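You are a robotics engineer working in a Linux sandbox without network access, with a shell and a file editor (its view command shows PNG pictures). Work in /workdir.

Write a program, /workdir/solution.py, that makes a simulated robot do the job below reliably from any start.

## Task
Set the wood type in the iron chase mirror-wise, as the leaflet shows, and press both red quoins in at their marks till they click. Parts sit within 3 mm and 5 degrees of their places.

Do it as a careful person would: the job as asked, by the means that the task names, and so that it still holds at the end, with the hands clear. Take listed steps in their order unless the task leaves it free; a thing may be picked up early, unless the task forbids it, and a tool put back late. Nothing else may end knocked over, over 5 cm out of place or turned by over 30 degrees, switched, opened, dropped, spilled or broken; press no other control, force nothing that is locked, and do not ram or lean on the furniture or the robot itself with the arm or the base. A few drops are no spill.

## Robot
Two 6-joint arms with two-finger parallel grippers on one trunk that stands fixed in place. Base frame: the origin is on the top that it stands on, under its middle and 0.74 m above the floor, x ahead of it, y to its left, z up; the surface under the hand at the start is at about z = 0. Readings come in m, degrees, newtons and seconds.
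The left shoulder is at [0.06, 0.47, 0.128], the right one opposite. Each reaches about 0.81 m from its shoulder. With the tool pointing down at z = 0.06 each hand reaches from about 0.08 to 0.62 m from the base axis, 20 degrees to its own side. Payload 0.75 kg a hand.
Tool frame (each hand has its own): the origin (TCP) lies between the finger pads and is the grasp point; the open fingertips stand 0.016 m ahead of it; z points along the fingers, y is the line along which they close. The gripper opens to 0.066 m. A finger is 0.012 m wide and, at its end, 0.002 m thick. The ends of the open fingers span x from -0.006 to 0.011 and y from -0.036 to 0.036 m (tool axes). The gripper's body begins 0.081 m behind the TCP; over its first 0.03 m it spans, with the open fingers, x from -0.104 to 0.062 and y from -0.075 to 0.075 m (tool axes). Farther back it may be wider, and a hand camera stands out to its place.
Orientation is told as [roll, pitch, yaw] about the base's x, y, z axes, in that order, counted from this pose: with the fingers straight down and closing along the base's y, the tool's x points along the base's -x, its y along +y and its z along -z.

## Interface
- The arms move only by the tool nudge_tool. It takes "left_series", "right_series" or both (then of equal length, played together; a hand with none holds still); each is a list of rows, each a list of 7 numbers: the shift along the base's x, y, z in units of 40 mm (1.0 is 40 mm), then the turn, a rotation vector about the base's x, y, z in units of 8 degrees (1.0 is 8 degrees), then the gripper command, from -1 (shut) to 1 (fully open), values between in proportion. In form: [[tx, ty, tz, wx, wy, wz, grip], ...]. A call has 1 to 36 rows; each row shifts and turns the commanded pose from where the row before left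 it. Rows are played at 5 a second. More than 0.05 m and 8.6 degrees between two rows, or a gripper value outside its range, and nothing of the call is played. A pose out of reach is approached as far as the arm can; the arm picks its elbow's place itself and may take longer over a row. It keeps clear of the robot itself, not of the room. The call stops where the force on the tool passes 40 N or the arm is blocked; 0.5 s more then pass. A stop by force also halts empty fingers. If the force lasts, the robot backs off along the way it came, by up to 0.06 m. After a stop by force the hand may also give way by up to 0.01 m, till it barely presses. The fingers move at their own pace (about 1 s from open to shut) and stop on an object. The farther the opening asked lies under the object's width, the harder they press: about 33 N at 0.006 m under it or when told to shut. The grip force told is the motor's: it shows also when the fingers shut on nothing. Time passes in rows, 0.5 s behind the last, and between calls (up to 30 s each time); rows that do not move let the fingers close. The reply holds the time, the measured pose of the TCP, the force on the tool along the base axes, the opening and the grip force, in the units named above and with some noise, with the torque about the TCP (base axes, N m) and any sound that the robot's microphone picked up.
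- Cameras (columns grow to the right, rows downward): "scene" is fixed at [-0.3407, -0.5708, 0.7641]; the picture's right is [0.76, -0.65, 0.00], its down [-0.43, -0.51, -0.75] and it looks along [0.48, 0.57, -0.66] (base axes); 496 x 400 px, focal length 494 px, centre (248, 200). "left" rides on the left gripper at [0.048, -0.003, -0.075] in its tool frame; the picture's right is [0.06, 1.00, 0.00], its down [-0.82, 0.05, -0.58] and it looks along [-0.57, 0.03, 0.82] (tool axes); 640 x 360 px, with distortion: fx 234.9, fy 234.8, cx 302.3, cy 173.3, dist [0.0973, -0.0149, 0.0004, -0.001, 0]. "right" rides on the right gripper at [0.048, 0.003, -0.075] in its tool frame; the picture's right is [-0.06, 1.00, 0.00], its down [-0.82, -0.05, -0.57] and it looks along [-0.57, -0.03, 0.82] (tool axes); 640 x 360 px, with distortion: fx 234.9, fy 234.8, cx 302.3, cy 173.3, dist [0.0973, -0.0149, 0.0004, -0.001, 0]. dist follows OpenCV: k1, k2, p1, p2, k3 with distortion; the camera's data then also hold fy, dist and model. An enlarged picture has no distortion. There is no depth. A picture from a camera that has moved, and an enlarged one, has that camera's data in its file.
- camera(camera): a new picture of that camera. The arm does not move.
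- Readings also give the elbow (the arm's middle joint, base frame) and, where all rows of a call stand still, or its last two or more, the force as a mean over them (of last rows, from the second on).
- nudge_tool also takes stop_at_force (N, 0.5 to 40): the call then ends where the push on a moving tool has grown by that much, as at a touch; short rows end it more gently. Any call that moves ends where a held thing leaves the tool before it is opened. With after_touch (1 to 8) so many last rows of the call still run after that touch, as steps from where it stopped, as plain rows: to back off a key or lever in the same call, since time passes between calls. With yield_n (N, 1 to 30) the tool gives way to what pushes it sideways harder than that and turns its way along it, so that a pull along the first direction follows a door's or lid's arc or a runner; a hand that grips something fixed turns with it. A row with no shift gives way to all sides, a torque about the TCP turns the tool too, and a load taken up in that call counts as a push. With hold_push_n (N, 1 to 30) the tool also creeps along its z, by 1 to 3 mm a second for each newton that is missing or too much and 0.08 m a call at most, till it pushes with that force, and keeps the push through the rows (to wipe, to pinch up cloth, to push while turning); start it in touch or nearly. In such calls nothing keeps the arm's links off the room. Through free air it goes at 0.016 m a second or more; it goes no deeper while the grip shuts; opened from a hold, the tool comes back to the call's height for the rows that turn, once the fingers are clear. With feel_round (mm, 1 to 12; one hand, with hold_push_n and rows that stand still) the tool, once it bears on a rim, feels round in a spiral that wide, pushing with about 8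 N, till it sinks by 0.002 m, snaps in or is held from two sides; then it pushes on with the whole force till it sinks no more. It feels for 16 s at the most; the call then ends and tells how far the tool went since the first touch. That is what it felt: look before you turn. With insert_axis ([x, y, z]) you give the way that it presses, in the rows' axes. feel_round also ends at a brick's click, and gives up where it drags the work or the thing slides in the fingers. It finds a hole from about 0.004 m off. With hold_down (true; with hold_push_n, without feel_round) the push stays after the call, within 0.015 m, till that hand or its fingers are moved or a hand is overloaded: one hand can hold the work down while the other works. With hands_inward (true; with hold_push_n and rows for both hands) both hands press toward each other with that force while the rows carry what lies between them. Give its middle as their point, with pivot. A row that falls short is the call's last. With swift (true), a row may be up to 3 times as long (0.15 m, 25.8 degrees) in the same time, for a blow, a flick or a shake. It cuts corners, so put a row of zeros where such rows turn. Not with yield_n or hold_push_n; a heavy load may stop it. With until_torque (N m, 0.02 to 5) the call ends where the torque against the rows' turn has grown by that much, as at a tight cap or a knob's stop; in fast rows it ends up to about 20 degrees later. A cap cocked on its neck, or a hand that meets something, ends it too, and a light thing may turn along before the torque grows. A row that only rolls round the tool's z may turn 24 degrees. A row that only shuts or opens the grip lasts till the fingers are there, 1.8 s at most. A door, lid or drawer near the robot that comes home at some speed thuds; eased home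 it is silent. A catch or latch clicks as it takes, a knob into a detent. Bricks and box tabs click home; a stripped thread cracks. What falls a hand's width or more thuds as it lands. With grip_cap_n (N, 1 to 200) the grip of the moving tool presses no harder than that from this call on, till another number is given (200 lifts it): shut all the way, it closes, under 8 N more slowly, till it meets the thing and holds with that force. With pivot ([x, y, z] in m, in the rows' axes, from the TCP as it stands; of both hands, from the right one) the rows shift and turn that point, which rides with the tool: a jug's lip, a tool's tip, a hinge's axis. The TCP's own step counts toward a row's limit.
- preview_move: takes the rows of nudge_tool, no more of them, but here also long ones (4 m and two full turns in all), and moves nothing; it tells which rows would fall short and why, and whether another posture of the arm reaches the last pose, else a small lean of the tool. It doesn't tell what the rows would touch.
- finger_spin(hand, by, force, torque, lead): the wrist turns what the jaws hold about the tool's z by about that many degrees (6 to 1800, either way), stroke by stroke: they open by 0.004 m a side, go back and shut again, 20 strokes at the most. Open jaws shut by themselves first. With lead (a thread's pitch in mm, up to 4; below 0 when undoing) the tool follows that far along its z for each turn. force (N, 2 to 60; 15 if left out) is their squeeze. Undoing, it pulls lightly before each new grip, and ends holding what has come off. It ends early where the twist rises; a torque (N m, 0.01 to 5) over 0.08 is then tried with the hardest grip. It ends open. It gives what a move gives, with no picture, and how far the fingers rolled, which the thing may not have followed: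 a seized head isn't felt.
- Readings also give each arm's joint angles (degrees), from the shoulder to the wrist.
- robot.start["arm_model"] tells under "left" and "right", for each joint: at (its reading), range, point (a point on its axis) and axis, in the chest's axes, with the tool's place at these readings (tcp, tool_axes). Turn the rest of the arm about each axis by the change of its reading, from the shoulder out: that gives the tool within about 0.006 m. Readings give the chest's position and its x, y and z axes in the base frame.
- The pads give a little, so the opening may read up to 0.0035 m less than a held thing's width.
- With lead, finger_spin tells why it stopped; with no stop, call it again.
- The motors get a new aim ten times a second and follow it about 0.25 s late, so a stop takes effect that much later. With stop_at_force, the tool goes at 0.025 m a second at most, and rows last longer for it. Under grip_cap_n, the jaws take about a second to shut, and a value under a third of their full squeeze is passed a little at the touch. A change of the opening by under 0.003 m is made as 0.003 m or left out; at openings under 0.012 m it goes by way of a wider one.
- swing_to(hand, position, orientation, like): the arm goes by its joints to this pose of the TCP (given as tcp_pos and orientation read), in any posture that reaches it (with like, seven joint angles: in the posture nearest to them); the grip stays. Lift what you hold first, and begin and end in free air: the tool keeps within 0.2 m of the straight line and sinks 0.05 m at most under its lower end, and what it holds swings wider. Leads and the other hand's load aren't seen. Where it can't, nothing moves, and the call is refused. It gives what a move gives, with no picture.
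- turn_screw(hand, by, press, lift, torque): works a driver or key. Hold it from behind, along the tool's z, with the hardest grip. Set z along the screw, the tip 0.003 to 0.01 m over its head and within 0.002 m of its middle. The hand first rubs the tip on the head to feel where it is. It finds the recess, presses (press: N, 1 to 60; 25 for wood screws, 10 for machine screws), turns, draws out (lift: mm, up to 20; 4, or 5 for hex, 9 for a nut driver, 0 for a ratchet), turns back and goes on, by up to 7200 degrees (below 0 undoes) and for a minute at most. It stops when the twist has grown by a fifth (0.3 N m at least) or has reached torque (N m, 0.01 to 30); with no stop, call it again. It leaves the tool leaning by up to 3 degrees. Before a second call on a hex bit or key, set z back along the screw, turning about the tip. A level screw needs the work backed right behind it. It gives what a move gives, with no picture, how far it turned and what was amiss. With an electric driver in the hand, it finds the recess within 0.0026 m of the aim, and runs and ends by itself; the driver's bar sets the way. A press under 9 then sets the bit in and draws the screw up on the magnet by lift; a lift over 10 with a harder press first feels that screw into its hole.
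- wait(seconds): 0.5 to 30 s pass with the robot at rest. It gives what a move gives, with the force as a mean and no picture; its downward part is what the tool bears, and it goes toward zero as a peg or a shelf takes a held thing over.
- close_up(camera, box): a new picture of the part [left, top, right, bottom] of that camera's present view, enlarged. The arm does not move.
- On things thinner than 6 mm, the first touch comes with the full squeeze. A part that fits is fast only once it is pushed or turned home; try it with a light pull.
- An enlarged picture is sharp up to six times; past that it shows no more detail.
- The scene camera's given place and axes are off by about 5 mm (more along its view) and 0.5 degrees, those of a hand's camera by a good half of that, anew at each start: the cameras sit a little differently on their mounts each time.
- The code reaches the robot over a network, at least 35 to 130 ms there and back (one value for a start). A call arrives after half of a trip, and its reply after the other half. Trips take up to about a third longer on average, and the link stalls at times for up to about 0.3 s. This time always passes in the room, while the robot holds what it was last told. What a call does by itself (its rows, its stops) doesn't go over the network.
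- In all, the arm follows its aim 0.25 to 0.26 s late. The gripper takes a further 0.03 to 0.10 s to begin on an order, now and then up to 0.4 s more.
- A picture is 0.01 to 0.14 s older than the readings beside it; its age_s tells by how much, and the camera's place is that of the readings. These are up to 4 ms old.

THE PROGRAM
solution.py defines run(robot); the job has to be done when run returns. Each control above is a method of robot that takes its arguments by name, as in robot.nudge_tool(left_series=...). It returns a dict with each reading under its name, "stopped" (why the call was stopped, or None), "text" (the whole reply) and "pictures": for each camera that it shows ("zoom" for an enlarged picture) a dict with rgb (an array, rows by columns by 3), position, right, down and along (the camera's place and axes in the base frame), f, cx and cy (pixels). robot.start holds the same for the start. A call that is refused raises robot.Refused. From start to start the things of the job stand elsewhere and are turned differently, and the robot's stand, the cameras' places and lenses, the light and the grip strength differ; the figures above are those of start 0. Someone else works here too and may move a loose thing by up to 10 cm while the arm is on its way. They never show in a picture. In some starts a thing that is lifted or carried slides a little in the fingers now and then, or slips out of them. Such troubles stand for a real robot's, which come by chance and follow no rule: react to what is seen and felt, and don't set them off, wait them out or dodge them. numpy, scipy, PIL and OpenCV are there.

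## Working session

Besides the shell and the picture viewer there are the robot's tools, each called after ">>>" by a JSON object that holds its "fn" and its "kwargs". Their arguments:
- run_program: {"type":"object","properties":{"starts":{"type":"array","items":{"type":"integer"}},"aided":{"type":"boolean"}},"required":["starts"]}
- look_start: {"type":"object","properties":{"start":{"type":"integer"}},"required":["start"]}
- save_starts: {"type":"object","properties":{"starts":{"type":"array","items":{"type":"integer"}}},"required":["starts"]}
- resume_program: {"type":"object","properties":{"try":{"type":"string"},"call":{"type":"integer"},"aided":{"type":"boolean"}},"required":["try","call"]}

Start 0 reads:
time_s: 0.0
left_tcp_pos: [0.4106, 0.3536, 0.2174]
left_orientation: [0.3, 0.5, 0.0]
left_wrist_force: [-0.6, 1.1, 0.7]
left_wrist_torque: [0.01, -0.02, 0.04]
left_width: 0.0661
left_grip_force: 0.1
left_joint angles: [18.4, 2.3, 0.0, 89.3, -0.1, 89.0, 18.4]
left_elbow: [0.128, 0.4469, 0.4251]
right_tcp_pos: [0.396, -0.4699, 0.2047]
right_orientation: [-0.1, 0.5, 0.2]
right_wrist_force: [-0.4, -0.6, -0.9]
right_wrist_torque: [0.01, -0.03, 0.0]
right_width: 0.0661
right_grip_force: 0.0
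right_joint angles: [0.1, -3.9, 0.0, 99.0, -0.1, 85.4, -0.2]
right_elbow: [0.0989, -0.47, 0.431]
chest position: [0.0002, -0.0, 0.128]
chest axes: [[1.0, 0.0, 0.0], [0.0, 1.0, 0.0], [0.0, 0.0, 1.0]]
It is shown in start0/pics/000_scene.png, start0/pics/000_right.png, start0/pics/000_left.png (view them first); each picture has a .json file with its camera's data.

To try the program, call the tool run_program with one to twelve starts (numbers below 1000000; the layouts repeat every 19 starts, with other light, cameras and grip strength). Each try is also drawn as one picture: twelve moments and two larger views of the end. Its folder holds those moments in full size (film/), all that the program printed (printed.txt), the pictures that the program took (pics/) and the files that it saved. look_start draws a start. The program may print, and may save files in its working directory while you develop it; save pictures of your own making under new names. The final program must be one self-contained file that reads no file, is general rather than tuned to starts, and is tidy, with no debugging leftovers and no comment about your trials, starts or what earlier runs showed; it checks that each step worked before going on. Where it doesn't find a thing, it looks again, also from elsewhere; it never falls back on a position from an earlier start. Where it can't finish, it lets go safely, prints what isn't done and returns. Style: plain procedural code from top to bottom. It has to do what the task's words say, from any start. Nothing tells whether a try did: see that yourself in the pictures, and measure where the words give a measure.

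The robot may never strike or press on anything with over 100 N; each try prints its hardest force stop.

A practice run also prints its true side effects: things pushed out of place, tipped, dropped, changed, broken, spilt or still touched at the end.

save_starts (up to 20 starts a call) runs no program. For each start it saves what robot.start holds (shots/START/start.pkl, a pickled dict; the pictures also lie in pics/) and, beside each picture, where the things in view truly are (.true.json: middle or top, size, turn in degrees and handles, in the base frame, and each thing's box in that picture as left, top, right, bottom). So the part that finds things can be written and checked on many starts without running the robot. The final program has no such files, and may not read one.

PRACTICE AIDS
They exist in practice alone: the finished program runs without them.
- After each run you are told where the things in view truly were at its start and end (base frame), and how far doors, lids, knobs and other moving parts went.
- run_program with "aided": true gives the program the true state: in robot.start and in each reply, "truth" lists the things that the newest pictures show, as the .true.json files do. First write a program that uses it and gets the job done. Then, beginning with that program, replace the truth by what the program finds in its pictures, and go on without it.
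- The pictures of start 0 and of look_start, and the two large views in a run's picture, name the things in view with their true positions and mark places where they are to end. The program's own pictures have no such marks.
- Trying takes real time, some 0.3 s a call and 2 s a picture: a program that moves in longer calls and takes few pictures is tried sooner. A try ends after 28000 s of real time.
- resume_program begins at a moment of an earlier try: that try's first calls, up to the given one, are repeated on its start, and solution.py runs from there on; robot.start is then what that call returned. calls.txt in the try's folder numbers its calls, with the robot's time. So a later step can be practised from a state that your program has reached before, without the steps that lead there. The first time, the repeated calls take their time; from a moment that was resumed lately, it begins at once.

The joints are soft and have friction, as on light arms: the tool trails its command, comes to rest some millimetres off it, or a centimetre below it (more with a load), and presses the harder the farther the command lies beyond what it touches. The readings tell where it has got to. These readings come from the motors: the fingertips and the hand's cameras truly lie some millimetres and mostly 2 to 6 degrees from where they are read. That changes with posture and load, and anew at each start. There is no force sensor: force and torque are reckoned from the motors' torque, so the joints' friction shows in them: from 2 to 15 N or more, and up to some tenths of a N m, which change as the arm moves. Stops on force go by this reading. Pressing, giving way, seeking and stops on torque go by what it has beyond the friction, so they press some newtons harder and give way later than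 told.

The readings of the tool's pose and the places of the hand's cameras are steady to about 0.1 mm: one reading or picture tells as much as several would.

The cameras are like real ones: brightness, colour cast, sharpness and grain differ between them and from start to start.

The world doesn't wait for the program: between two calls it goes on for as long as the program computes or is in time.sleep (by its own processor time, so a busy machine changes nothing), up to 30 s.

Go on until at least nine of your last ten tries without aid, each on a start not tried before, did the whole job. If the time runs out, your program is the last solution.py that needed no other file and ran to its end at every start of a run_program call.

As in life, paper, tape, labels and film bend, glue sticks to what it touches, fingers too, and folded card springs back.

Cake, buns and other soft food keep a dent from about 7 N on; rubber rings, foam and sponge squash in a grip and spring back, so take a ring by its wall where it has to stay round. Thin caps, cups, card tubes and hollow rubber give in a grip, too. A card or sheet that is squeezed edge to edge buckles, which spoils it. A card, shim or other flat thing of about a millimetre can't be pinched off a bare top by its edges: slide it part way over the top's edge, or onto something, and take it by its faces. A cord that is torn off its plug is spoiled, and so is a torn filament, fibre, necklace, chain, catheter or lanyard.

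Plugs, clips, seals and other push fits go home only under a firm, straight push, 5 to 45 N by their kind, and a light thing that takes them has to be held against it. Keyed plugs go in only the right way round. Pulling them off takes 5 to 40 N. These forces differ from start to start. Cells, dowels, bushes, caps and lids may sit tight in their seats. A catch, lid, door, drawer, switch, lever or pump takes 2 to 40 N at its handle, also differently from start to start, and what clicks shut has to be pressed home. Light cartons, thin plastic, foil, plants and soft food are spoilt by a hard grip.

```bash
cd /workdir; ls -laR . | head -50; for f in start0/pics/*.json; do echo $f; cat $f; echo; done; nproc; free -g; python3 -c "import cv2, scipy, numpy; print(cv2.__version__, scipy.__version__, numpy.__version__)"
```

```text
.:
total 16
drwxr-xr-x  4 agent agent 4096 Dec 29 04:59 .
drwxr-xr-x 22 root  root  4096 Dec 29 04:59 ..
drwxr-xr-x  2 agent agent 4096 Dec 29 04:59 pics
drwxr-xr-x  3 agent agent 4096 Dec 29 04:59 start0

./pics:
total 8
drwxr-xr-x 2 agent agent 4096 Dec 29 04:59 .
drwxr-xr-x 4 agent agent 4096 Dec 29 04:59 ..

./start0:
total 12
drwxr-xr-x 3 agent agent 4096 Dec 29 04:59 .
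drwxr-xr-x 4 agent agent 4096 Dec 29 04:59 ..
drwxr-xr-x 2 agent agent 4096 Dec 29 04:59 pics

./start0/pics:
total 872
drwxr-xr-x 2 agent agent   4096 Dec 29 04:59 .
drwxr-xr-x 3 agent agent   4096 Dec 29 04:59 ..
-rw-r--r-- 1 agent agent    274 Jan  1  1970 000_left.json
-rw-r--r-- 1 agent agent 324657 Jan  1  1970 000_left.png
-rw-r--r-- 1 agent agent    279 Jan  1  1970 000_right.json
-rw-r--r-- 1 agent agent 256090 Jan  1  1970 000_right.png
-rw-r--r-- 1 agent agent    200 Jan  1  1970 000_scene.json
-rw-r--r-- 1 agent agent 285860 Jan  1  1970 000_scene.png
start0/pics/000_left.json
{"position": [0.3634, 0.3508, 0.2935], "right": [-0.0594, 0.9982, 0.0049], "down": [0.8207, 0.046, 0.5695], "along": [0.5683, 0.0379, -0.822], "f": 234.9, "cx": 302.3, "cy": 173.3, "fy": 234.8, "dist": [0.0973, -0.0149, 0.0004, -0.001, 0], "model": "radial", "age_s": 0.032}
start0/pics/000_right.json
{"position": [0.3487, -0.4663, 0.2798], "right": [0.0563, 0.9985, -0.0025], "down": [0.8216, -0.0449, 0.5684], "along": [0.5674, -0.0341, -0.8227], "f": 234.9, "cx": 302.3, "cy": 173.3, "fy": 234.8, "dist": [0.0973, -0.0149, 0.0004, -0.001, 0], "model": "radial", "age_s": 0.031}
start0/pics/000_scene.json
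{"position": [-0.3407, -0.5708, 0.7641], "right": [0.7614, -0.6483, 0.0], "down": [-0.4307, -0.5058, -0.7474], "along": [0.4846, 0.5691, -0.6643], "f": 493.8, "cx": 248.0, "cy": 200.0, "age_s": 0.124}
2
               total        used        free      shared  buff/cache   available
Mem:               3           0           3           0           0           3
Swap:              0           0           0
4.12.0 1.16.1 2.3.5
```

View /workdir/start0/pics/000_scene.png

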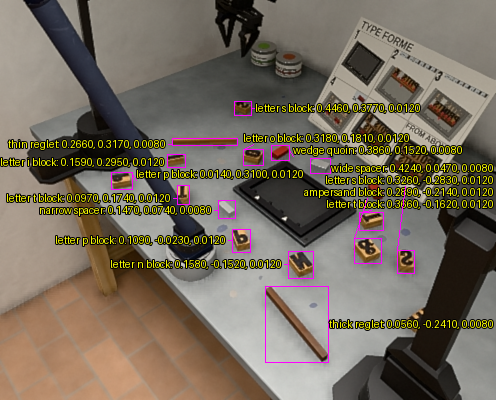

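View /workdir/start0/pics/000_right.png

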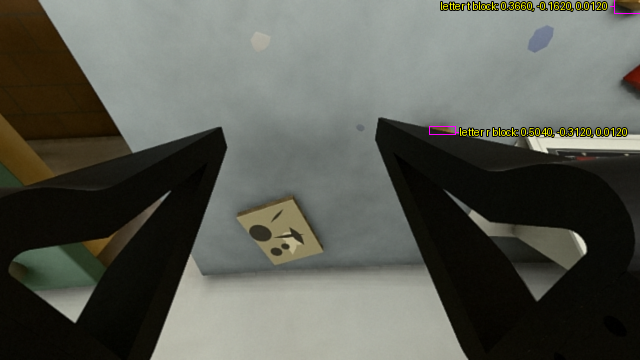

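View /workdir/start0/pics/000_left.png

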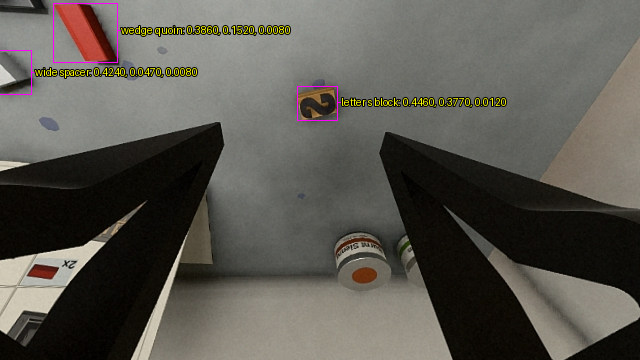

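>>> {"fn": "save_starts", "kwargs": {"starts": [0,1,2,3,4,5,6,7,8,9,10,11,12,13,14,15,16,17,18]}}

```text
shots/0: start.pkl, pics/000_scene.true.json, pics/000_right.true.json, pics/000_left.true.json
shots/1: start.pkl, pics/000_scene.true.json, pics/000_right.true.json, pics/000_left.true.json
shots/2: start.pkl, pics/000_scene.true.json, pics/000_right.true.json, pics/000_left.true.json
shots/3: start.pkl, pics/000_scene.true.json, pics/000_right.true.json, pics/000_left.true.json
shots/4: start.pkl, pics/000_scene.true.json, pics/000_right.true.json, pics/000_left.true.json
shots/5: start.pkl, pics/000_scene.true.json, pics/000_right.true.json, pics/000_left.true.json
shots/6: start.pkl, pics/000_scene.true.json, pics/000_right.true.json, pics/000_left.true.json
shots/7: start.pkl, pics/000_scene.true.json, pics/000_right.true.json, pics/000_left.true.json
shots/8: start.pkl, pics/000_scene.true.json, pics/000_right.true.json, pics/000_left.true.json
shots/9: start.pkl, pics/000_scene.true.json, pics/000_right.true.json, pics/000_left.true.json
shots/10: start.pkl, pics/000_scene.true.json, pics/000_right.true.json, pics/000_left.true.json
shots/11: start.pkl, pics/000_scene.true.json, pics/000_right.true.json, pics/000_left.true.json
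shots/12: start.pkl, pics/000_scene.true.json, pics/000_right.true.json, pics/000_left.true.json
shots/13: start.pkl, pics/000_scene.true.json, pics/000_right.true.json, pics/000_left.true.json
shots/14: start.pkl, pics/000_scene.true.json, pics/000_right.true.json, pics/000_left.true.json
shots/15: start.pkl, pics/000_scene.true.json, pics/000_right.true.json, pics/000_left.true.json
shots/16: start.pkl, pics/000_scene.true.json, pics/000_right.true.json, pics/000_left.true.json
shots/17: start.pkl, pics/000_scene.true.json, pics/000_right.true.json, pics/000_left.true.json
shots/18: start.pkl, pics/000_scene.true.json, pics/000_right.true.json, pics/000_left.true.json
```

>>> {"fn": "look_start", "kwargs": {"start": 1}}

```text
time_s: 0.0
left_tcp_pos: [0.2921, 0.2007, 0.2972]
left_orientation: [0.5, 0.5, 0.0]
left_wrist_force: [-0.3, 0.2, -0.4]
left_wrist_torque: [0.0, 0.0, 0.02]
left_width: 0.066
left_grip_force: 0.0
left_joint angles: [49.2, 1.3, 0.0, 75.1, 0.1, 104.3, 49.1]
left_elbow: [0.1029, 0.4202, 0.427]
right_tcp_pos: [0.3529, -0.0268, 0.2145]
right_orientation: [-0.6, 0.4, 0.1]
right_wrist_force: [-0.1, 0.7, 0.1]
right_wrist_torque: [-0.05, 0.01, 0.01]
right_width: 0.066
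right_grip_force: 0.1
right_joint angles: [56.5, 48.8, 0.0, 14.8, 0.0, 117.1, 56.4]
right_elbow: [0.2061, -0.249, 0.2811]
chest position: [0.0001, -0.0001, 0.128]
chest axes: [[1.0, 0.0004, 0.0], [-0.0004, 1.0, 0.0], [0.0, 0.0, 1.0]]
pictures: runs/002_start1/pics/000_scene.png, runs/002_start1/pics/000_right.png, runs/002_start1/pics/000_left.png
```

```bash
cd /workdir; ls shots/0 shots/0/pics; cat shots/0/pics/000_scene.true.json; echo; python3 -c "
import pickle
d=pickle.load(open('shots/0/start.pkl','rb'))
for k,v in d.items():
    if k=='pictures':
        for c,p in v.items(): print(c,{a:(b if a!='rgb' else b.shape) for a,b in p.items()})
    else: print(k,':',v)
"
```

```text
shots/0:
pics
start.pkl

shots/0/pics:
000_left.json
000_left.png
000_left.true.json
000_right.json
000_right.png
000_right.true.json
000_scene.json
000_scene.png
000_scene.true.json
{"time_s": 0.0, "things": [{"name": "letter p block", "centre": [0.109, -0.023, 0.012], "size": [0.028, 0.042, 0.023], "yaw": 157.0, "tilt": 0, "foot_top_z": [0.0, 0.023], "box": [232, 229, 250, 252]}, {"name": "letter o block", "centre": [0.318, 0.181, 0.012], "size": [0.031, 0.042, 0.023], "yaw": 28.0, "tilt": 0, "foot_top_z": [0.0, 0.023], "box": [243, 149, 263, 165]}, {"name": "letter t block", "centre": [0.366, -0.162, 0.012], "size": [0.025, 0.042, 0.023], "yaw": 69.0, "tilt": 0, "foot_top_z": [0.0, 0.023], "box": [359, 212, 383, 230]}, {"name": "letter s block", "centre": [0.446, 0.377, 0.012], "size": [0.026, 0.042, 0.023], "yaw": -167.0, "tilt": 0, "foot_top_z": [0.0, 0.023], "box": [234, 101, 251, 115]}, {"name": "wide spacer", "centre": [0.424, 0.047, 0.008], "size": [0.026, 0.042, 0.016], "yaw": -162.0, "tilt": 0, "foot_top_z": [0.0, 0.016], "box": [310, 158, 330, 173]}, {"name": "ampersand block",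 "centre": [0.289, -0.214, 0.012], "size": [0.036, 0.042, 0.023], "yaw": 163.0, "tilt": 0, "foot_top_z": [0.0, 0.023], "box": [354, 238, 381, 263]}, {"name": "thin reglet", "centre": [0.266, 0.317, 0.008], "size": [0.172, 0.008, 0.016], "yaw": 141.0, "tilt": 0, "foot_top_z": [0.0, 0.016], "box": [172, 138, 237, 145]}, {"name": "letter p block", "centre": [0.014, 0.31, 0.012], "size": [0.028, 0.042, 0.023], "yaw": 65.0, "tilt": 0, "foot_top_z": [0.0, 0.023], "box": [111, 172, 132, 189]}, {"name": "letter r block", "centre": [0.504, -0.312, 0.012], "size": [0.03, 0.042, 0.023], "yaw": 177.0, "tilt": 0, "foot_top_z": [0.0, 0.023]}, {"name": "letter i block", "centre": [0.159, 0.295, 0.012], "size": [0.014, 0.042, 0.023], "yaw": -111.0, "tilt": 0, "foot_top_z": [0.0, 0.023], "box": [167, 154, 185, 167]}, {"name": "letter n block", "centre": [0.158, -0.152, 0.012], "size": [0.032, 0.042, 0.023], "yaw": -13.0, "tilt": 0, "foot_top_z": [0.0, 0.023], "box": [288, 251, 313, 278]}, {"name": "letter t block", "centre": [0.097, 0.174, 0.012], "size": [0.025, 0.042, 0.023], "yaw": 144.0, "tilt": 0, "foot_top_z": [0.0, 0.023], "box": [177, 185, 189, 204]}, {"name": "letter s block", "centre": [0.326, -0.283, 0.012], "size": [0.026, 0.042, 0.023], "yaw": 133.0, "tilt": 0, "foot_top_z": [0.0, 0.023], "box": [397, 250, 414, 273]}, {"name": "narrow spacer", "centre": [0.147, 0.074, 0.008], "size": [0.016, 0.042, 0.016], "yaw": 179.0, "tilt": 0, "foot_top_z": [0.0, 0.016], "box": [218, 200, 235, 218]}, {"name": "thick reglet", "centre": [0.056, -0.241, 0.008], "size": [0.172, 0.013, 0.016], "yaw": -98.0, "tilt": 0, "foot_top_z": [0.0, 0.016], "box": [265, 286, 328, 362]}, {"name": "wedge quoin", "centre": [0.386, 0.152, 0.008], "size": [0.044, 0.016, 0.022], "yaw": -175.0, "tilt": 90, "foot_top_z":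 [0.0, 0.016], "box": [271, 145, 289, 160]}]}
stopped : None
text : time_s: 0.0
left_tcp_pos: [0.4106, 0.3536, 0.2174]
left_orientation: [0.3, 0.5, 0.0]
left_wrist_force: [-0.6, 1.1, 0.7]
left_wrist_torque: [0.01, -0.02, 0.04]
left_width: 0.0661
left_grip_force: 0.1
left_joint angles: [18.4, 2.3, 0.0, 89.3, -0.1, 89.0, 18.4]
left_elbow: [0.128, 0.4469, 0.4251]
right_tcp_pos: [0.396, -0.4699, 0.2047]
right_orientation: [-0.1, 0.5, 0.2]
right_wrist_force: [-0.4, -0.6, -0.9]
right_wrist_torque: [0.01, -0.03, 0.0]
right_width: 0.0661
right_grip_force: 0.0
right_joint angles: [0.1, -3.9, 0.0, 99.0, -0.1, 85.4, -0.2]
right_elbow: [0.0989, -0.47, 0.431]
chest position: [0.0002, -0.0, 0.128]
chest axes: [[1.0, 0.0, 0.0], [0.0, 1.0, 0.0], [0.0, 0.0, 1.0]]
time_s : 0.0
left_tcp_pos : [0.4106, 0.3536, 0.2174]
left_orientation : [0.3, 0.5, 0.0]
left_wrist_force : [-0.6, 1.1, 0.7]
left_wrist_torque : [0.01, -0.02, 0.04]
left_width : 0.0661
left_grip_force : 0.1
left_joint angles : [18.4, 2.3, 0.0, 89.3, -0.1, 89.0, 18.4]
left_elbow : [0.128, 0.4469, 0.4251]
right_tcp_pos : [0.396, -0.4699, 0.2047]
right_orientation : [-0.1, 0.5, 0.2]
right_wrist_force : [-0.4, -0.6, -0.9]
right_wrist_torque : [0.01, -0.03, 0.0]
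right_width : 0.0661
right_grip_force : 0.0
right_joint angles : [0.1, -3.9, 0.0, 99.0, -0.1, 85.4, -0.2]
right_elbow : [0.0989, -0.47, 0.431]
chest position : [0.0002, -0.0, 0.128]
chest axes : [[1.0, 0.0, 0.0], [0.0, 1.0, 0.0], [0.0, 0.0, 1.0]]
scene {'position': array([-0.3407, -0.5708,  0.7641]), 'right': array([ 0.7614, -0.6483,  0.    ]), 'down': array([-0.4307, -0.5058, -0.7474]), 'along': array([ 0.4846,  0.5691, -0.6643]), 'f': 493.8, 'cx': 248.0, 'cy': 200.0, 'age_s': 0.124, 'rgb': (400, 496, 3)}
right {'position': array([ 0.3487, -0.4663,  0.2798]), 'right': array([ 0.0563,  0.9985, -0.0025]), 'down': array([ 0.8216, -0.0449,  0.5684]), 'along': array([ 0.5674, -0.0341, -0.8227]), 'f': 234.9, 'cx': 302.3, 'cy': 173.3, 'fy': 234.8, 'dist': array([ 0.0973, -0.0149,  0.0004, -0.001 ,  0.    ]), 'model': 'radial', 'age_s': 0.031, 'rgb': (360, 640, 3)}
left {'position': array([0.3634, 0.3508, 0.2935]), 'right': array([-0.0594,  0.9982,  0.0049]), 'down': array([0.8207, 0.046 , 0.5695]), 'along': array([ 0.5683,  0.0379, -0.822 ]), 'f': 234.9, 'cx': 302.3, 'cy': 173.3, 'fy': 234.8, 'dist': array([ 0.0973, -0.0149,  0.0004, -0.001 ,  0.    ]), 'model': 'radial', 'age_s': 0.032, 'rgb': (360, 640, 3)}
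arm_model : {'left': {'at': [18.41, 2.26, 0.0, 89.3, -0.1, 89.01, 18.39], 'range': [[-175.0, 175.0], [-104.0, 70.0], [0.0, 0.0], [2.0, 178.0], [-175.0, 175.0], [-105.0, 126.0], [-175.0, 175.0]], 'point': [[0.06, 0.47, -0.048], [0.06, 0.47, 0.0], [0.06, 0.47, 0.0], [0.1277, 0.4475, 0.2975], [0.3174, 0.3843, 0.292], [0.4122, 0.3527, 0.2893], [0.4113, 0.3532, 0.1845]], 'axis': [[0.0, 0.0, -1.0], [0.3159, 0.9488, 0.0], [0.0, 0.0, 0.0], [0.3159, 0.9488, 0.0], [-0.9484, 0.3158, 0.0273], [0.3159, 0.9488, 0.0018], [0.009, -0.0048, 0.9999]], 'slides': [False, False, False, False, False, False, False], 'tcp': [0.4105, 0.3537, 0.0895], 'tool_axes': [[-1.0, -0.0003, 0.0082], [-0.0003, 1.0, 0.0048], [-0.0082, 0.0048, -1.0]]}, 'right': {'at': [0.08, -3.87, 0.0, 99.01, -0.1, 85.43, -0.21], 'range': [[-175.0, 175.0], [-104.0, 70.0], [0.0, 0.0], [2.0, 178.0], [-175.0, 175.0], [-105.0, 126.0], [-175.0, 175.0]], 'point': [[0.06, -0.47, -0.048], [0.06, -0.47, 0.0], [0.06, -0.47, 0.0], [0.0992, -0.4699, 0.3034], [0.2984, -0.4697, 0.2854], [0.398, -0.4695, 0.2765], [0.3969, -0.4697, 0.1717]], 'axis': [[0.0, 0.0, 1.0], [-0.0013, 1.0, 0.0], [0.0, 0.0, 0.0], [-0.0013, 1.0, 0.0], [0.996, 0.0013, -0.0897], [-0.0015, 1.0, -0.0018], [-0.01, -0.0018, -0.9999]], 'slides': [False, False, False, False, False, False, False], 'tcp': [0.3961, -0.4699, 0.0767], 'tool_axes': [[-0.9999, -0.0043, 0.0092], [-0.0043, 1.0, -0.0018], [-0.0092, -0.0018, -1.0]]}}
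```

View /workdir/runs/002_start1/pics/000_scene.png

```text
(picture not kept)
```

View /workdir/runs/002_start1/pics/000_right.png

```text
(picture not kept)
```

```bash
cd /workdir; mkdir -p dev view; cat > dev/mont.py <<'E'
import pickle, numpy as np, cv2
ims=[]
for s in range(19):
    d=pickle.load(open(f'shots/{s}/start.pkl','rb'))
    p=d['pictures']['scene']
    im=p['rgb'][:,:,::-1].copy()
    print(s,im.shape,p['position'],p['along'],p['f'],d['left_tcp_pos'],d['right_tcp_pos'],d['chest position'], d['pictures']['left']['f'], d['pictures']['left']['rgb'].shape, d['arm_model']['left']['point'][1])
    im=cv2.resize(im,(496,400))
    cv2.putText(im,str(s),(5,25),0,1,(0,0,255),2)
    ims.append(im)
ims.append(ims[0]*0)
for k in range(2):
    part=ims[k*12:(k+1)*12]
    rows=[np.hstack(part[i:i+4]) for i in range(0,len(part),4)]
    cv2.imwrite(f'view/m{k}.png',np.vstack(rows))
E
python3 dev/mont.py
```

```text
0 (400, 496, 3) [-0.3407 -0.5708  0.7641] [ 0.4846  0.5691 -0.6643] 493.8 [0.4106, 0.3536, 0.2174] [0.396, -0.4699, 0.2047] [0.0002, -0.0, 0.128] 234.9 (360, 640, 3) [0.06, 0.47, 0.0]
1 (400, 496, 3) [-0.3567 -0.9475  1.5057] [ 0.2964  0.5609 -0.773 ] 549.5 [0.2921, 0.2007, 0.2972] [0.3529, -0.0268, 0.2145] [0.0001, -0.0001, 0.128] 234.9 (360, 640, 3) [0.06, 0.47, 0.0]
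2 (400, 496, 3) [-0.193   0.1959  1.3101] [ 0.3297 -0.1783 -0.9271] 549.5 [0.3121, 0.1675, 0.2835] [0.332, -0.1233, 0.2532] [-0.0, -0.0002, 0.1279] 234.9 (360, 640, 3) [0.06, 0.47, 0.0]
3 (400, 496, 3) [-0.3342 -0.5529  0.6539] [ 0.5274  0.6143 -0.5869] 471.5 [0.3001, 0.1891, 0.2746] [0.3446, -0.0818, 0.215] [-0.0002, 0.0, 0.1281] 234.9 (360, 640, 3) [0.06, 0.47, 0.0]
4 (400, 496, 3) [-0.361  -1.001   1.3987] [ 0.3267  0.6016 -0.7289] 549.5 [0.3409, 0.3822, 0.2664] [0.3508, -0.0495, 0.2144] [0.0, -0.0, 0.1279] 234.9 (360, 640, 3) [0.06, 0.47, 0.0]
5 (400, 496, 3) [-0.0979 -0.8418  1.1129] [ 0.2169  0.662  -0.7175] 549.5 [0.2823, 0.3096, 0.3472] [0.2897, 0.009, 0.2146] [0.0001, 0.0001, 0.1281] 234.9 (360, 640, 3) [0.06, 0.47, 0.0]
6 (400, 496, 3) [-0.1602 -0.8426  1.0445] [ 0.338   0.6137 -0.7136] 549.5 [0.3222, 0.148, 0.2672] [0.332, -0.1234, 0.216] [-0.0001, -0.0, 0.128] 234.9 (360, 640, 3) [0.06, 0.47, 0.0]
7 (400, 496, 3) [-0.3238 -0.9536  1.4793] [ 0.3094  0.5134 -0.8004] 549.5 [0.3335, 0.1215, 0.2491] [0.3404, -0.097, 0.2158] [-0.0, -0.0001, 0.128] 234.9 (360, 640, 3) [0.06, 0.47, 0.0]
8 (400, 496, 3) [-0.2157  0.491   0.7726] [ 0.4431 -0.5115 -0.7362] 406.8 [0.2918, 0.2009, 0.3121] [0.3361, -0.1122, 0.2472] [-0.0001, -0.0002, 0.1281] 234.9 (360, 640, 3) [0.06, 0.47, 0.0]
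9 (400, 496, 3) [-0.7591 -1.5771  1.5547] [ 0.4192  0.6609 -0.6225] 549.5 [0.3284, 0.1336, 0.2161] [0.3307, -0.1269, 0.2158] [0.0, 0.0002, 0.1278] 234.9 (360, 640, 3) [0.06, 0.47, 0.0]
10 (400, 496, 3) [-0.4646  0.5052  0.7576] [ 0.5604 -0.5493 -0.6199] 434.4 [0.3302, 0.1295, 0.2717] [0.34, -0.0993, 0.2159] [0.0001, 0.0, 0.128] 234.9 (360, 640, 3) [0.06, 0.47, 0.0]
11 (400, 496, 3) [-0.2623 -1.1872  0.834 ] [ 0.3836  0.7672 -0.5141] 549.5 [0.2898, 0.0076, 0.2149] [0.3343, -0.2514, 0.2537] [-0.0, -0.0001, 0.128] 234.9 (360, 640, 3) [0.06, 0.47, 0.0]
12 (400, 496, 3) [-0.2854 -0.5973  1.2246] [ 0.3839  0.3895 -0.8372] 549.5 [0.3273, 0.1364, 0.216] [0.3252, -0.1408, 0.2163] [-0.0001, -0.0001, 0.128] 234.9 (360, 640, 3) [0.06, 0.47, 0.0]
13 (400, 496, 3) [-0.1624  0.6592  0.854 ] [ 0.3932 -0.5723 -0.7196] 483.9 [0.3997, 0.3197, 0.2168] [0.3413, -0.0944, 0.236] [0.0, -0.0001, 0.128] 234.9 (360, 640, 3) [0.06, 0.47, 0.0]
14 (400, 496, 3) [-0.141  -0.4984  0.9125] [ 0.4469  0.4561 -0.7696] 447.0 [0.2921, 0.2012, 0.2926] [0.3501, -0.0528, 0.2144] [0.0, -0.0002, 0.128] 234.9 (360, 640, 3) [0.06, 0.47, 0.0]
15 (400, 496, 3) [-0.1869  0.4006  0.9656] [ 0.2716 -0.474  -0.8376] 498.9 [0.3498, 0.0563, 0.2145] [0.2932, -0.199, 0.2667] [0.0002, -0.0, 0.128] 234.9 (360, 640, 3) [0.06, 0.47, 0.0]
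16 (400, 496, 3) [-0.9245 -0.9166  1.15  ] [ 0.6432  0.518  -0.5639] 549.5 [0.3414, 0.439, 0.3149] [0.3958, -0.4701, 0.2049] [-0.0, -0.0, 0.1279] 234.9 (360, 640, 3) [0.06, 0.47, 0.0]
17 (400, 496, 3) [-0.2384 -0.4735  0.7874] [ 0.4873  0.5852 -0.6482] 548.3 [0.4014, 0.3928, 0.2487] [0.2897, -0.0186, 0.2382] [0.0001, 0.0002, 0.1281] 234.9 (360, 640, 3) [0.06, 0.47, 0.0]
18 (400, 496, 3) [-0.2755 -0.6537  1.176 ] [ 0.3918  0.469  -0.7915] 549.5 [0.3294, 0.1316, 0.246] [0.3291, -0.1303, 0.2156] [0.0001, -0.0, 0.1279] 234.9 (360, 640, 3) [0.06, 0.47, 0.0]
```

View /workdir/view/m0.png

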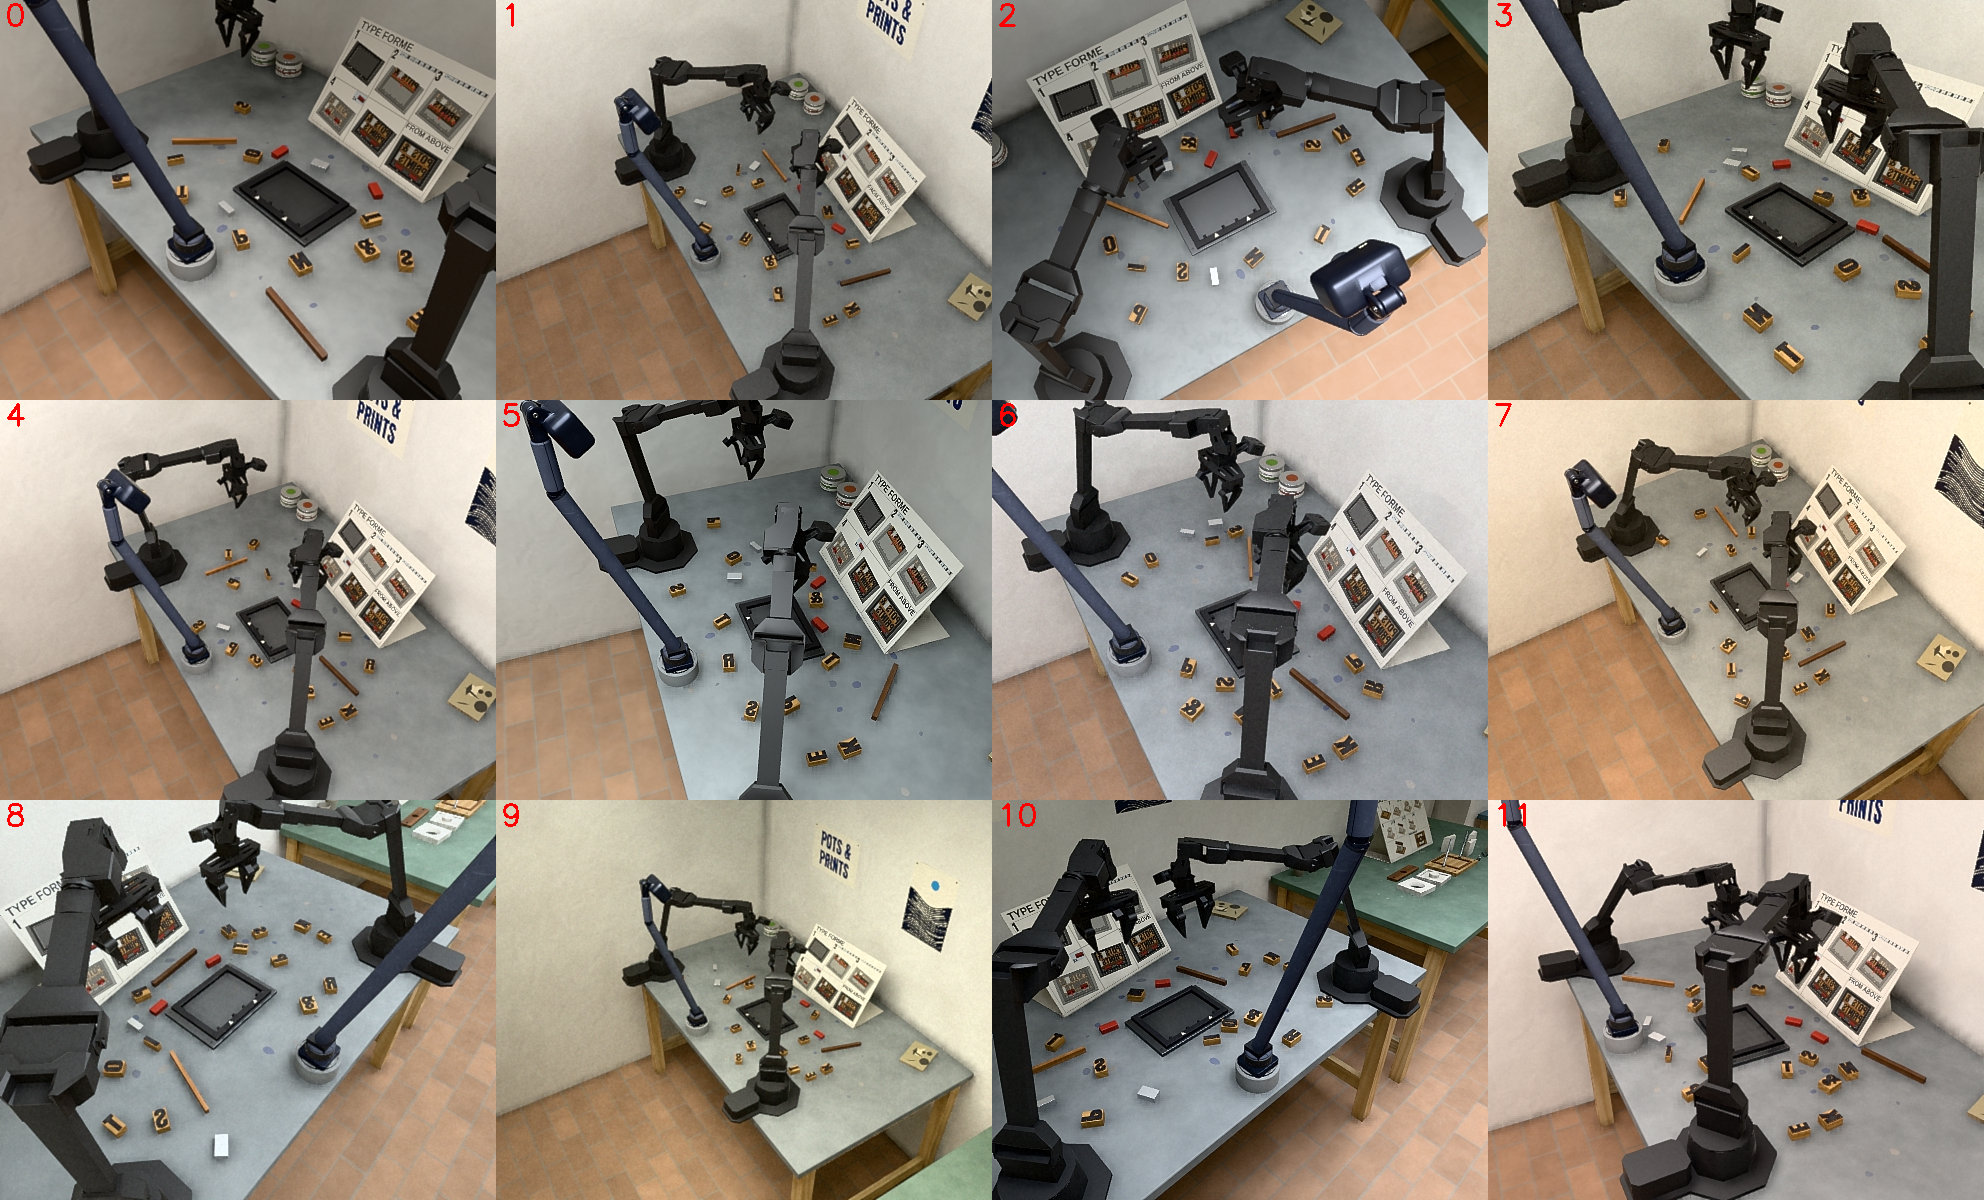

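View /workdir/view/m1.png

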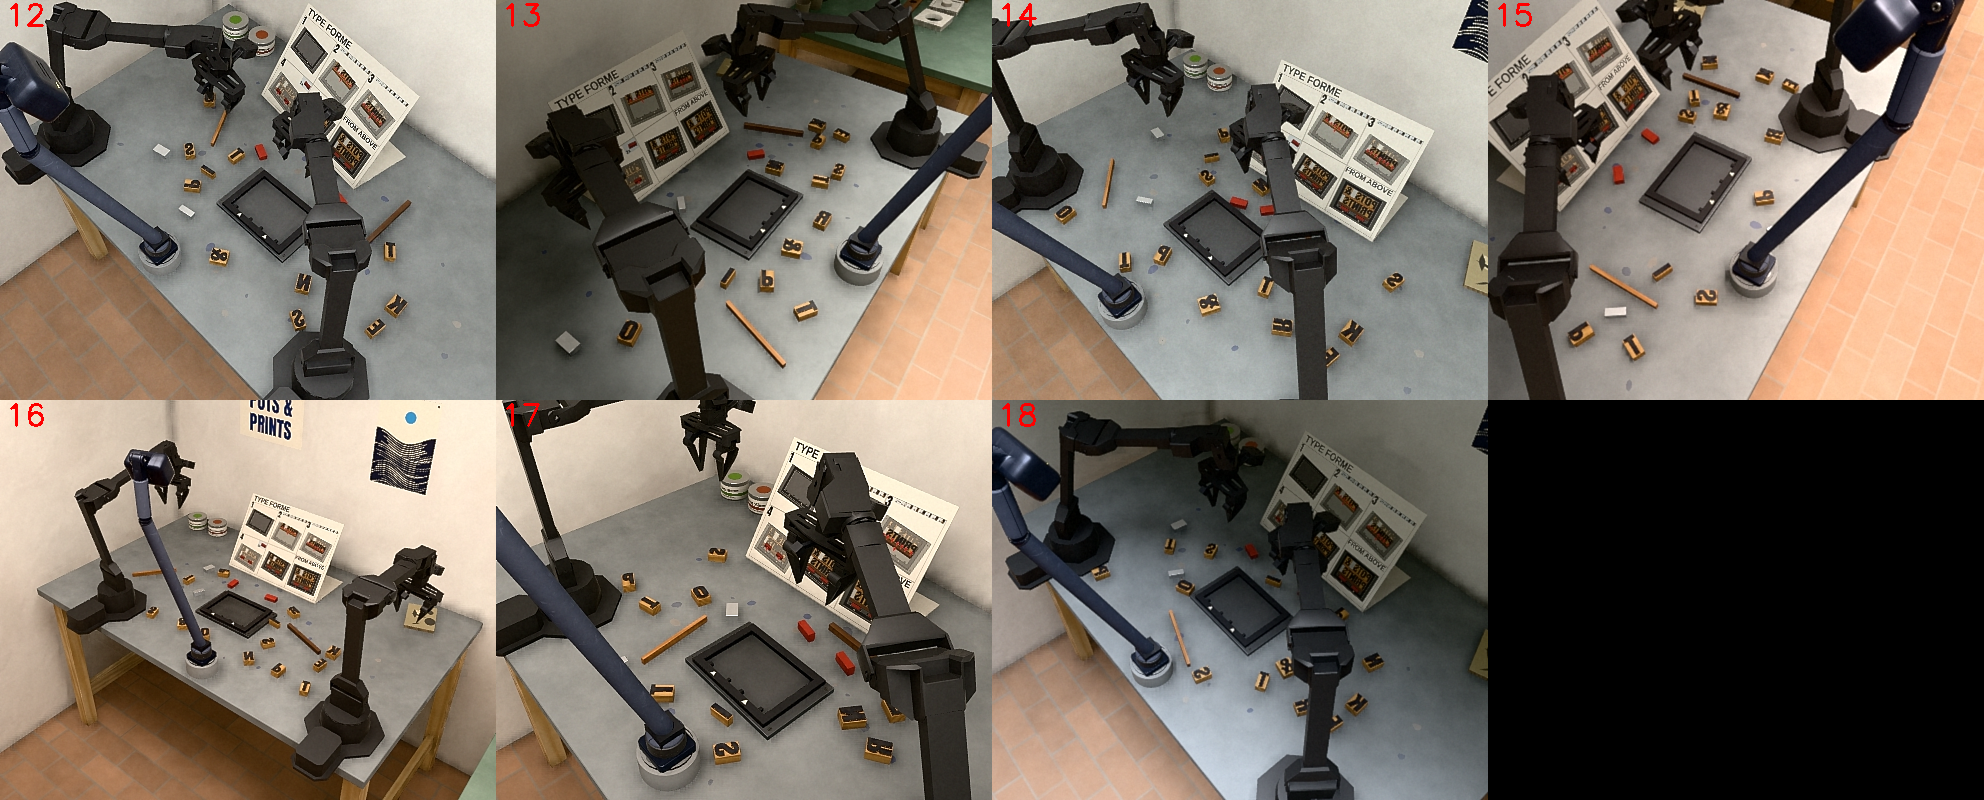

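```bash
cd /workdir; python3 - <<'E'
import json,glob,collections
allp=collections.defaultdict(list)
for s in range(19):
    seen={}
    for c in ['scene','left','right']:
        for t in json.load(open(f'shots/{s}/pics/000_{c}.true.json'))['things']:
            seen[(t['name'],tuple(t['centre']))]=t
    print(s,len(seen))
    for t in seen.values(): allp[t['name']].append((s,t['centre'][0],t['centre'][1],t['yaw'],t['size'],t['tilt']))
for n,l in sorted(allp.items()):
    print(n,set((tuple(x[4]),x[5]) for x in l))
    print('   ',' '.join(f'{x[0]}:({x[1]:.2f},{x[2]:.2f},{x[3]:.0f})' for x in l))
E
cat > solution.py <<'E'
import numpy as np
def run(robot):
    print(robot.start.get('truth'))
    r=robot.camera(camera='scene')
    print(r['text'])
    r=robot.close_up(camera='scene',box=[310,15,496,210])
    print({k:v for k,v in r['pictures']['zoom'].items() if k!='rgb'}, r['pictures']['zoom']['rgb'].shape)
    for b in ([335,35,400,95],[380,50,445,115],[420,70,490,135],[310,80,375,140],[350,100,415,165],[390,130,460,195],[225,150,365,255],[240,170,310,235]):
        r=robot.close_up(camera='scene',box=b)
        print({k:v for k,v in r['pictures']['zoom'].items() if k!='rgb'}, r['pictures']['zoom']['rgb'].shape)
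    print(r['text'])
E
```

```text
0 16
1 16
2 16
3 16
4 16
5 16
6 16
7 16
8 16
9 16
10 16
11 16
12 16
13 16
14 16
15 16
16 16
17 16
18 16
ampersand block {((0.036, 0.042, 0.023), 0)}
    0:(0.29,-0.21,163) 1:(0.17,-0.12,169) 2:(0.48,-0.01,-33) 3:(0.47,-0.06,140) 4:(0.24,-0.27,-114) 5:(0.42,0.11,-18) 6:(0.07,-0.20,-66) 7:(0.12,-0.14,111) 8:(0.11,-0.13,51) 9:(0.13,-0.22,158) 10:(0.14,-0.14,16) 11:(0.37,-0.39,105) 12:(0.10,-0.10,-147) 13:(0.14,0.04,108) 14:(0.14,-0.13,65) 15:(0.29,-0.36,18) 16:(0.12,0.20,128) 18:(0.25,-0.21,-13)
letter i block {((0.014, 0.042, 0.023), 0)}
    0:(0.16,0.29,-111) 1:(0.27,0.29,-33) 2:(0.24,0.25,145) 3:(0.13,-0.02,99) 4:(0.39,0.23,163) 5:(0.46,0.24,-125) 6:(0.36,0.30,78) 7:(0.16,0.01,3) 8:(0.32,0.20,-82) 10:(0.16,0.00,-32) 11:(0.08,-0.11,155) 12:(0.25,0.11,-172) 13:(0.21,0.19,-174) 14:(0.45,0.21,61) 15:(0.17,0.09,-21) 16:(0.32,-0.04,-8) 17:(0.12,0.02,-172) 18:(0.41,0.01,24)
letter n block {((0.032, 0.042, 0.023), 0)}
    0:(0.16,-0.15,-13) 1:(0.45,-0.03,158) 2:(0.12,-0.01,-165) 3:(0.05,-0.16,-177) 4:(0.27,-0.18,-63) 5:(0.45,-0.06,56) 6:(0.17,-0.27,104) 7:(0.36,-0.24,-4) 8:(0.46,-0.22,-104) 9:(0.22,-0.31,9) 10:(0.45,0.03,-52) 11:(0.44,-0.36,-7) 12:(0.19,-0.30,120) 13:(0.31,-0.16,-78) 14:(0.47,0.03,-4) 15:(0.42,-0.51,-56) 16:(0.12,-0.09,133) 17:(0.29,-0.14,-123) 18:(0.42,-0.33,-103)
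letter o block {((0.031, 0.042, 0.023), 0)}
    0:(0.32,0.18,28) 1:(0.19,0.22,89) 2:(0.32,0.29,79) 3:(0.26,-0.19,82) 4:(0.43,0.40,123) 5:(0.25,0.35,111) 6:(0.18,0.30,-3) 7:(0.33,0.42,82) 8:(0.33,0.30,130) 9:(0.13,-0.09,89) 10:(0.17,-0.07,-50) 11:(0.36,0.14,6) 12:(0.43,0.30,131) 13:(0.29,0.40,-164) 14:(0.04,0.32,98) 15:(0.35,0.27,78) 16:(0.12,0.10,-49) 17:(0.29,0.30,-13) 18:(0.21,0.15,21)
letter p block {((0.028, 0.042, 0.023), 0)}
    0:(0.11,-0.02,157) 0:(0.01,0.31,65) 1:(0.14,-0.23,-25) 1:(0.30,0.20,-90) 2:(0.45,-0.22,69) 2:(0.14,0.30,-143) 3:(0.40,0.00,-166) 3:(0.04,0.31,-30) 4:(0.12,-0.01,-54) 4:(0.26,0.25,31) 5:(0.22,-0.19,102) 5:(0.24,0.54,77) 6:(0.46,-0.27,-179) 6:(0.11,-0.09,138) 7:(0.06,-0.33,-147) 7:(0.15,0.37,16) 8:(0.27,-0.21,152) 8:(0.46,0.12,-16) 9:(0.47,-0.20,119) 9:(0.20,0.09,128) 10:(0.32,-0.28,-153) 10:(0.15,0.33,146) 11:(0.08,-0.27,-81) 11:(0.23,0.07,-52) 12:(0.27,-0.32,-15) 12:(0.19,0.10,-142) 13:(0.27,-0.32,4) 13:(0.14,0.15,33) 14:(0.14,0.04,-65) 14:(0.54,0.26,152) 15:(0.07,-0.18,129) 15:(0.23,0.28,-24) 16:(0.13,-0.20,88) 16:(0.46,0.30,20) 17:(0.36,-0.17,151) 17:(0.19,0.45,-27) 18:(0.46,-0.18,90) 18:(0.06,0.34,-102)
letter r block {((0.03, 0.042, 0.023), 0)}
    0:(0.50,-0.31,177) 1:(0.15,0.00,123) 2:(0.16,-0.33,9) 4:(0.46,-0.28,-45) 5:(0.12,-0.02,-13) 6:(0.45,-0.35,-142) 7:(0.48,-0.20,143) 8:(0.11,-0.22,-137) 9:(0.33,-0.31,85) 10:(0.02,-0.15,0) 11:(0.15,-0.19,7) 12:(0.35,-0.31,116) 13:(0.12,-0.07,-177) 14:(0.21,-0.27,-143) 15:(0.14,-0.35,-78) 16:(0.41,-0.06,-22) 17:(0.27,-0.21,33) 18:(0.21,-0.31,-113)
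letter s block {((0.026, 0.042, 0.023), 0)}
    0:(0.45,0.38,-167) 0:(0.33,-0.28,133) 1:(0.04,0.29,-61) 2:(0.18,0.16,-116) 2:(0.32,-0.30,150) 3:(0.26,0.45,-44) 3:(0.30,-0.29,43) 4:(0.07,0.12,108) 4:(0.16,-0.09,13) 5:(0.06,0.27,98) 5:(0.13,-0.17,-33) 6:(0.45,0.30,95) 6:(0.16,-0.17,61) 7:(0.34,0.20,-8) 7:(0.26,-0.26,171) 8:(0.16,0.32,-119) 8:(0.39,-0.28,159) 9:(0.34,0.13,-98) 9:(0.05,-0.26,150) 10:(0.27,0.25,-113) 10:(0.06,-0.33,-44) 11:(0.43,0.07,49) 11:(0.39,-0.28,-153) 12:(0.26,0.20,146) 12:(0.12,-0.35,-28) 13:(0.17,-0.24,12) 14:(0.39,0.16,174) 14:(0.48,-0.38,81) 15:(0.06,0.09,-63) 15:(0.36,-0.30,-78) 16:(0.10,0.33,110) 16:(0.22,-0.09,-120) 17:(0.41,0.40,37) 17:(0.08,-0.05,-120) 18:(0.34,0.21,120) 18:(0.08,-0.09,-104)
letter t block {((0.025, 0.042, 0.023), 0)}
    0:(0.37,-0.16,69) 0:(0.10,0.17,144) 1:(0.45,-0.18,75) 1:(0.05,0.11,30) 2:(0.09,-0.19,-149) 2:(0.48,0.17,-30) 3:(0.03,-0.25,1) 3:(0.34,0.19,0) 4:(0.47,-0.15,57) 4:(0.32,0.39,-26) 5:(0.37,-0.10,-67) 5:(0.15,0.12,-70) 6:(0.25,-0.24,-179) 6:(0.10,0.26,26) 7:(0.09,-0.22,150) 7:(0.45,0.24,148) 8:(0.38,-0.18,-60) 8:(0.22,0.38,-86) 9:(0.20,-0.42,80) 9:(0.49,0.13,-24) 10:(0.43,-0.33,-107) 10:(0.42,0.29,-155) 11:(0.31,-0.30,-27) 11:(0.26,0.16,115) 12:(0.41,-0.39,-51) 12:(0.34,0.09,-92) 13:(0.19,-0.18,108) 13:(0.04,0.17,147) 14:(0.26,-0.18,-66) 14:(0.07,0.09,146) 15:(0.38,-0.37,39) 15:(0.12,0.25,-114) 16:(0.12,-0.30,-69) 16:(0.33,0.38,86) 17:(0.07,0.12,49) 17:(0.19,0.35,-167) 18:(0.18,-0.20,-58) 18:(0.27,0.30,133)
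narrow spacer {((0.016, 0.042, 0.016), 0)}
    0:(0.15,0.07,179) 1:(0.08,0.22,-137) 2:(0.13,0.10,71) 3:(0.40,0.29,-141) 4:(0.14,0.08,-140) 5:(0.33,0.38,20) 6:(0.32,0.37,-131) 7:(0.24,0.25,-70) 8:(0.39,0.19,-87) 9:(0.28,0.34,-28) 10:(0.26,0.39,-9) 11:(0.08,0.05,-31) 12:(0.13,0.05,10) 13:(0.43,0.08,46) 14:(0.21,0.21,32) 15:(0.20,0.21,-57) 16:(0.30,0.29,-112) 17:(0.04,0.24,-97) 18:(0.22,0.21,62)
thick reglet {((0.172, 0.013, 0.016), 0)}
    0:(0.06,-0.24,-98) 1:(0.42,-0.31,169) 2:(0.38,-0.32,-98) 3:(0.38,-0.26,84) 4:(0.36,-0.26,-83) 5:(0.46,-0.22,44) 6:(0.34,-0.29,-76) 7:(0.36,-0.32,-3) 8:(0.47,-0.01,95) 9:(0.44,-0.42,-18) 10:(0.40,-0.17,-162) 11:(0.56,-0.39,-71) 12:(0.48,-0.33,179) 13:(0.41,-0.30,-159) 14:(0.38,-0.20,-140) 15:(0.37,-0.43,3) 16:(0.31,-0.17,70) 17:(0.43,-0.03,-93) 18:(0.38,-0.21,79)
thin reglet {((0.172, 0.008, 0.016), 0)}
    0:(0.27,0.32,141) 1:(0.40,0.25,90) 2:(0.36,0.19,39) 3:(0.17,0.20,-144) 4:(0.28,0.34,180) 5:(0.38,0.32,-93) 6:(0.43,0.18,63) 7:(0.40,0.34,-92) 8:(0.18,0.21,-17) 9:(0.32,0.17,-175) 10:(0.36,0.33,81) 11:(0.16,0.28,-42) 12:(0.40,0.21,29) 13:(0.09,0.26,-16) 14:(0.18,0.34,-131) 15:(0.22,0.16,-1) 16:(0.29,0.52,142) 17:(0.17,0.23,7) 18:(0.10,0.03,70)
wedge quoin {((0.044, 0.016, 0.022), 90), ((0.044, 0.016, 0.022), 0)}
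    0:(0.39,0.15,-175) 1:(0.43,0.10,-100) 1:(0.45,-0.11,113) 2:(0.41,-0.04,129) 3:(0.44,0.17,149) 3:(0.40,-0.13,105) 4:(0.41,0.05,-64) 5:(0.46,0.17,-154) 6:(0.43,-0.05,-132) 7:(0.49,0.10,75) 8:(0.39,0.12,-86) 9:(0.48,-0.11,102) 9:(0.41,-0.31,102) 10:(0.38,0.16,-99) 11:(0.44,-0.12,131) 12:(0.41,0.06,64) 13:(0.39,0.18,36) 13:(0.39,-0.18,-132) 14:(0.39,0.04,-64) 15:(0.40,-0.07,-47) 15:(0.41,-0.20,-11) 16:(0.42,0.23,-176) 17:(0.39,0.07,-105) 17:(0.38,-0.04,-107) 18:(0.43,0.14,-106)
wide spacer {((0.026, 0.042, 0.016), 0)}
    0:(0.42,0.05,-162) 1:(0.34,0.28,119) 2:(0.45,0.08,168) 3:(0.34,0.26,25) 4:(0.46,0.14,-43) 5:(0.23,0.27,72) 6:(0.41,0.37,-107) 7:(0.46,-0.03,-72) 8:(0.03,0.28,-137) 9:(0.23,0.23,-39) 10:(0.12,0.21,-64) 11:(0.08,-0.03,-152) 12:(0.21,0.25,11) 13:(0.37,0.48,-93) 14:(0.40,0.40,-10) 16:(0.45,0.38,76) 17:(0.31,0.22,139) 18:(0.34,0.35,84)
```

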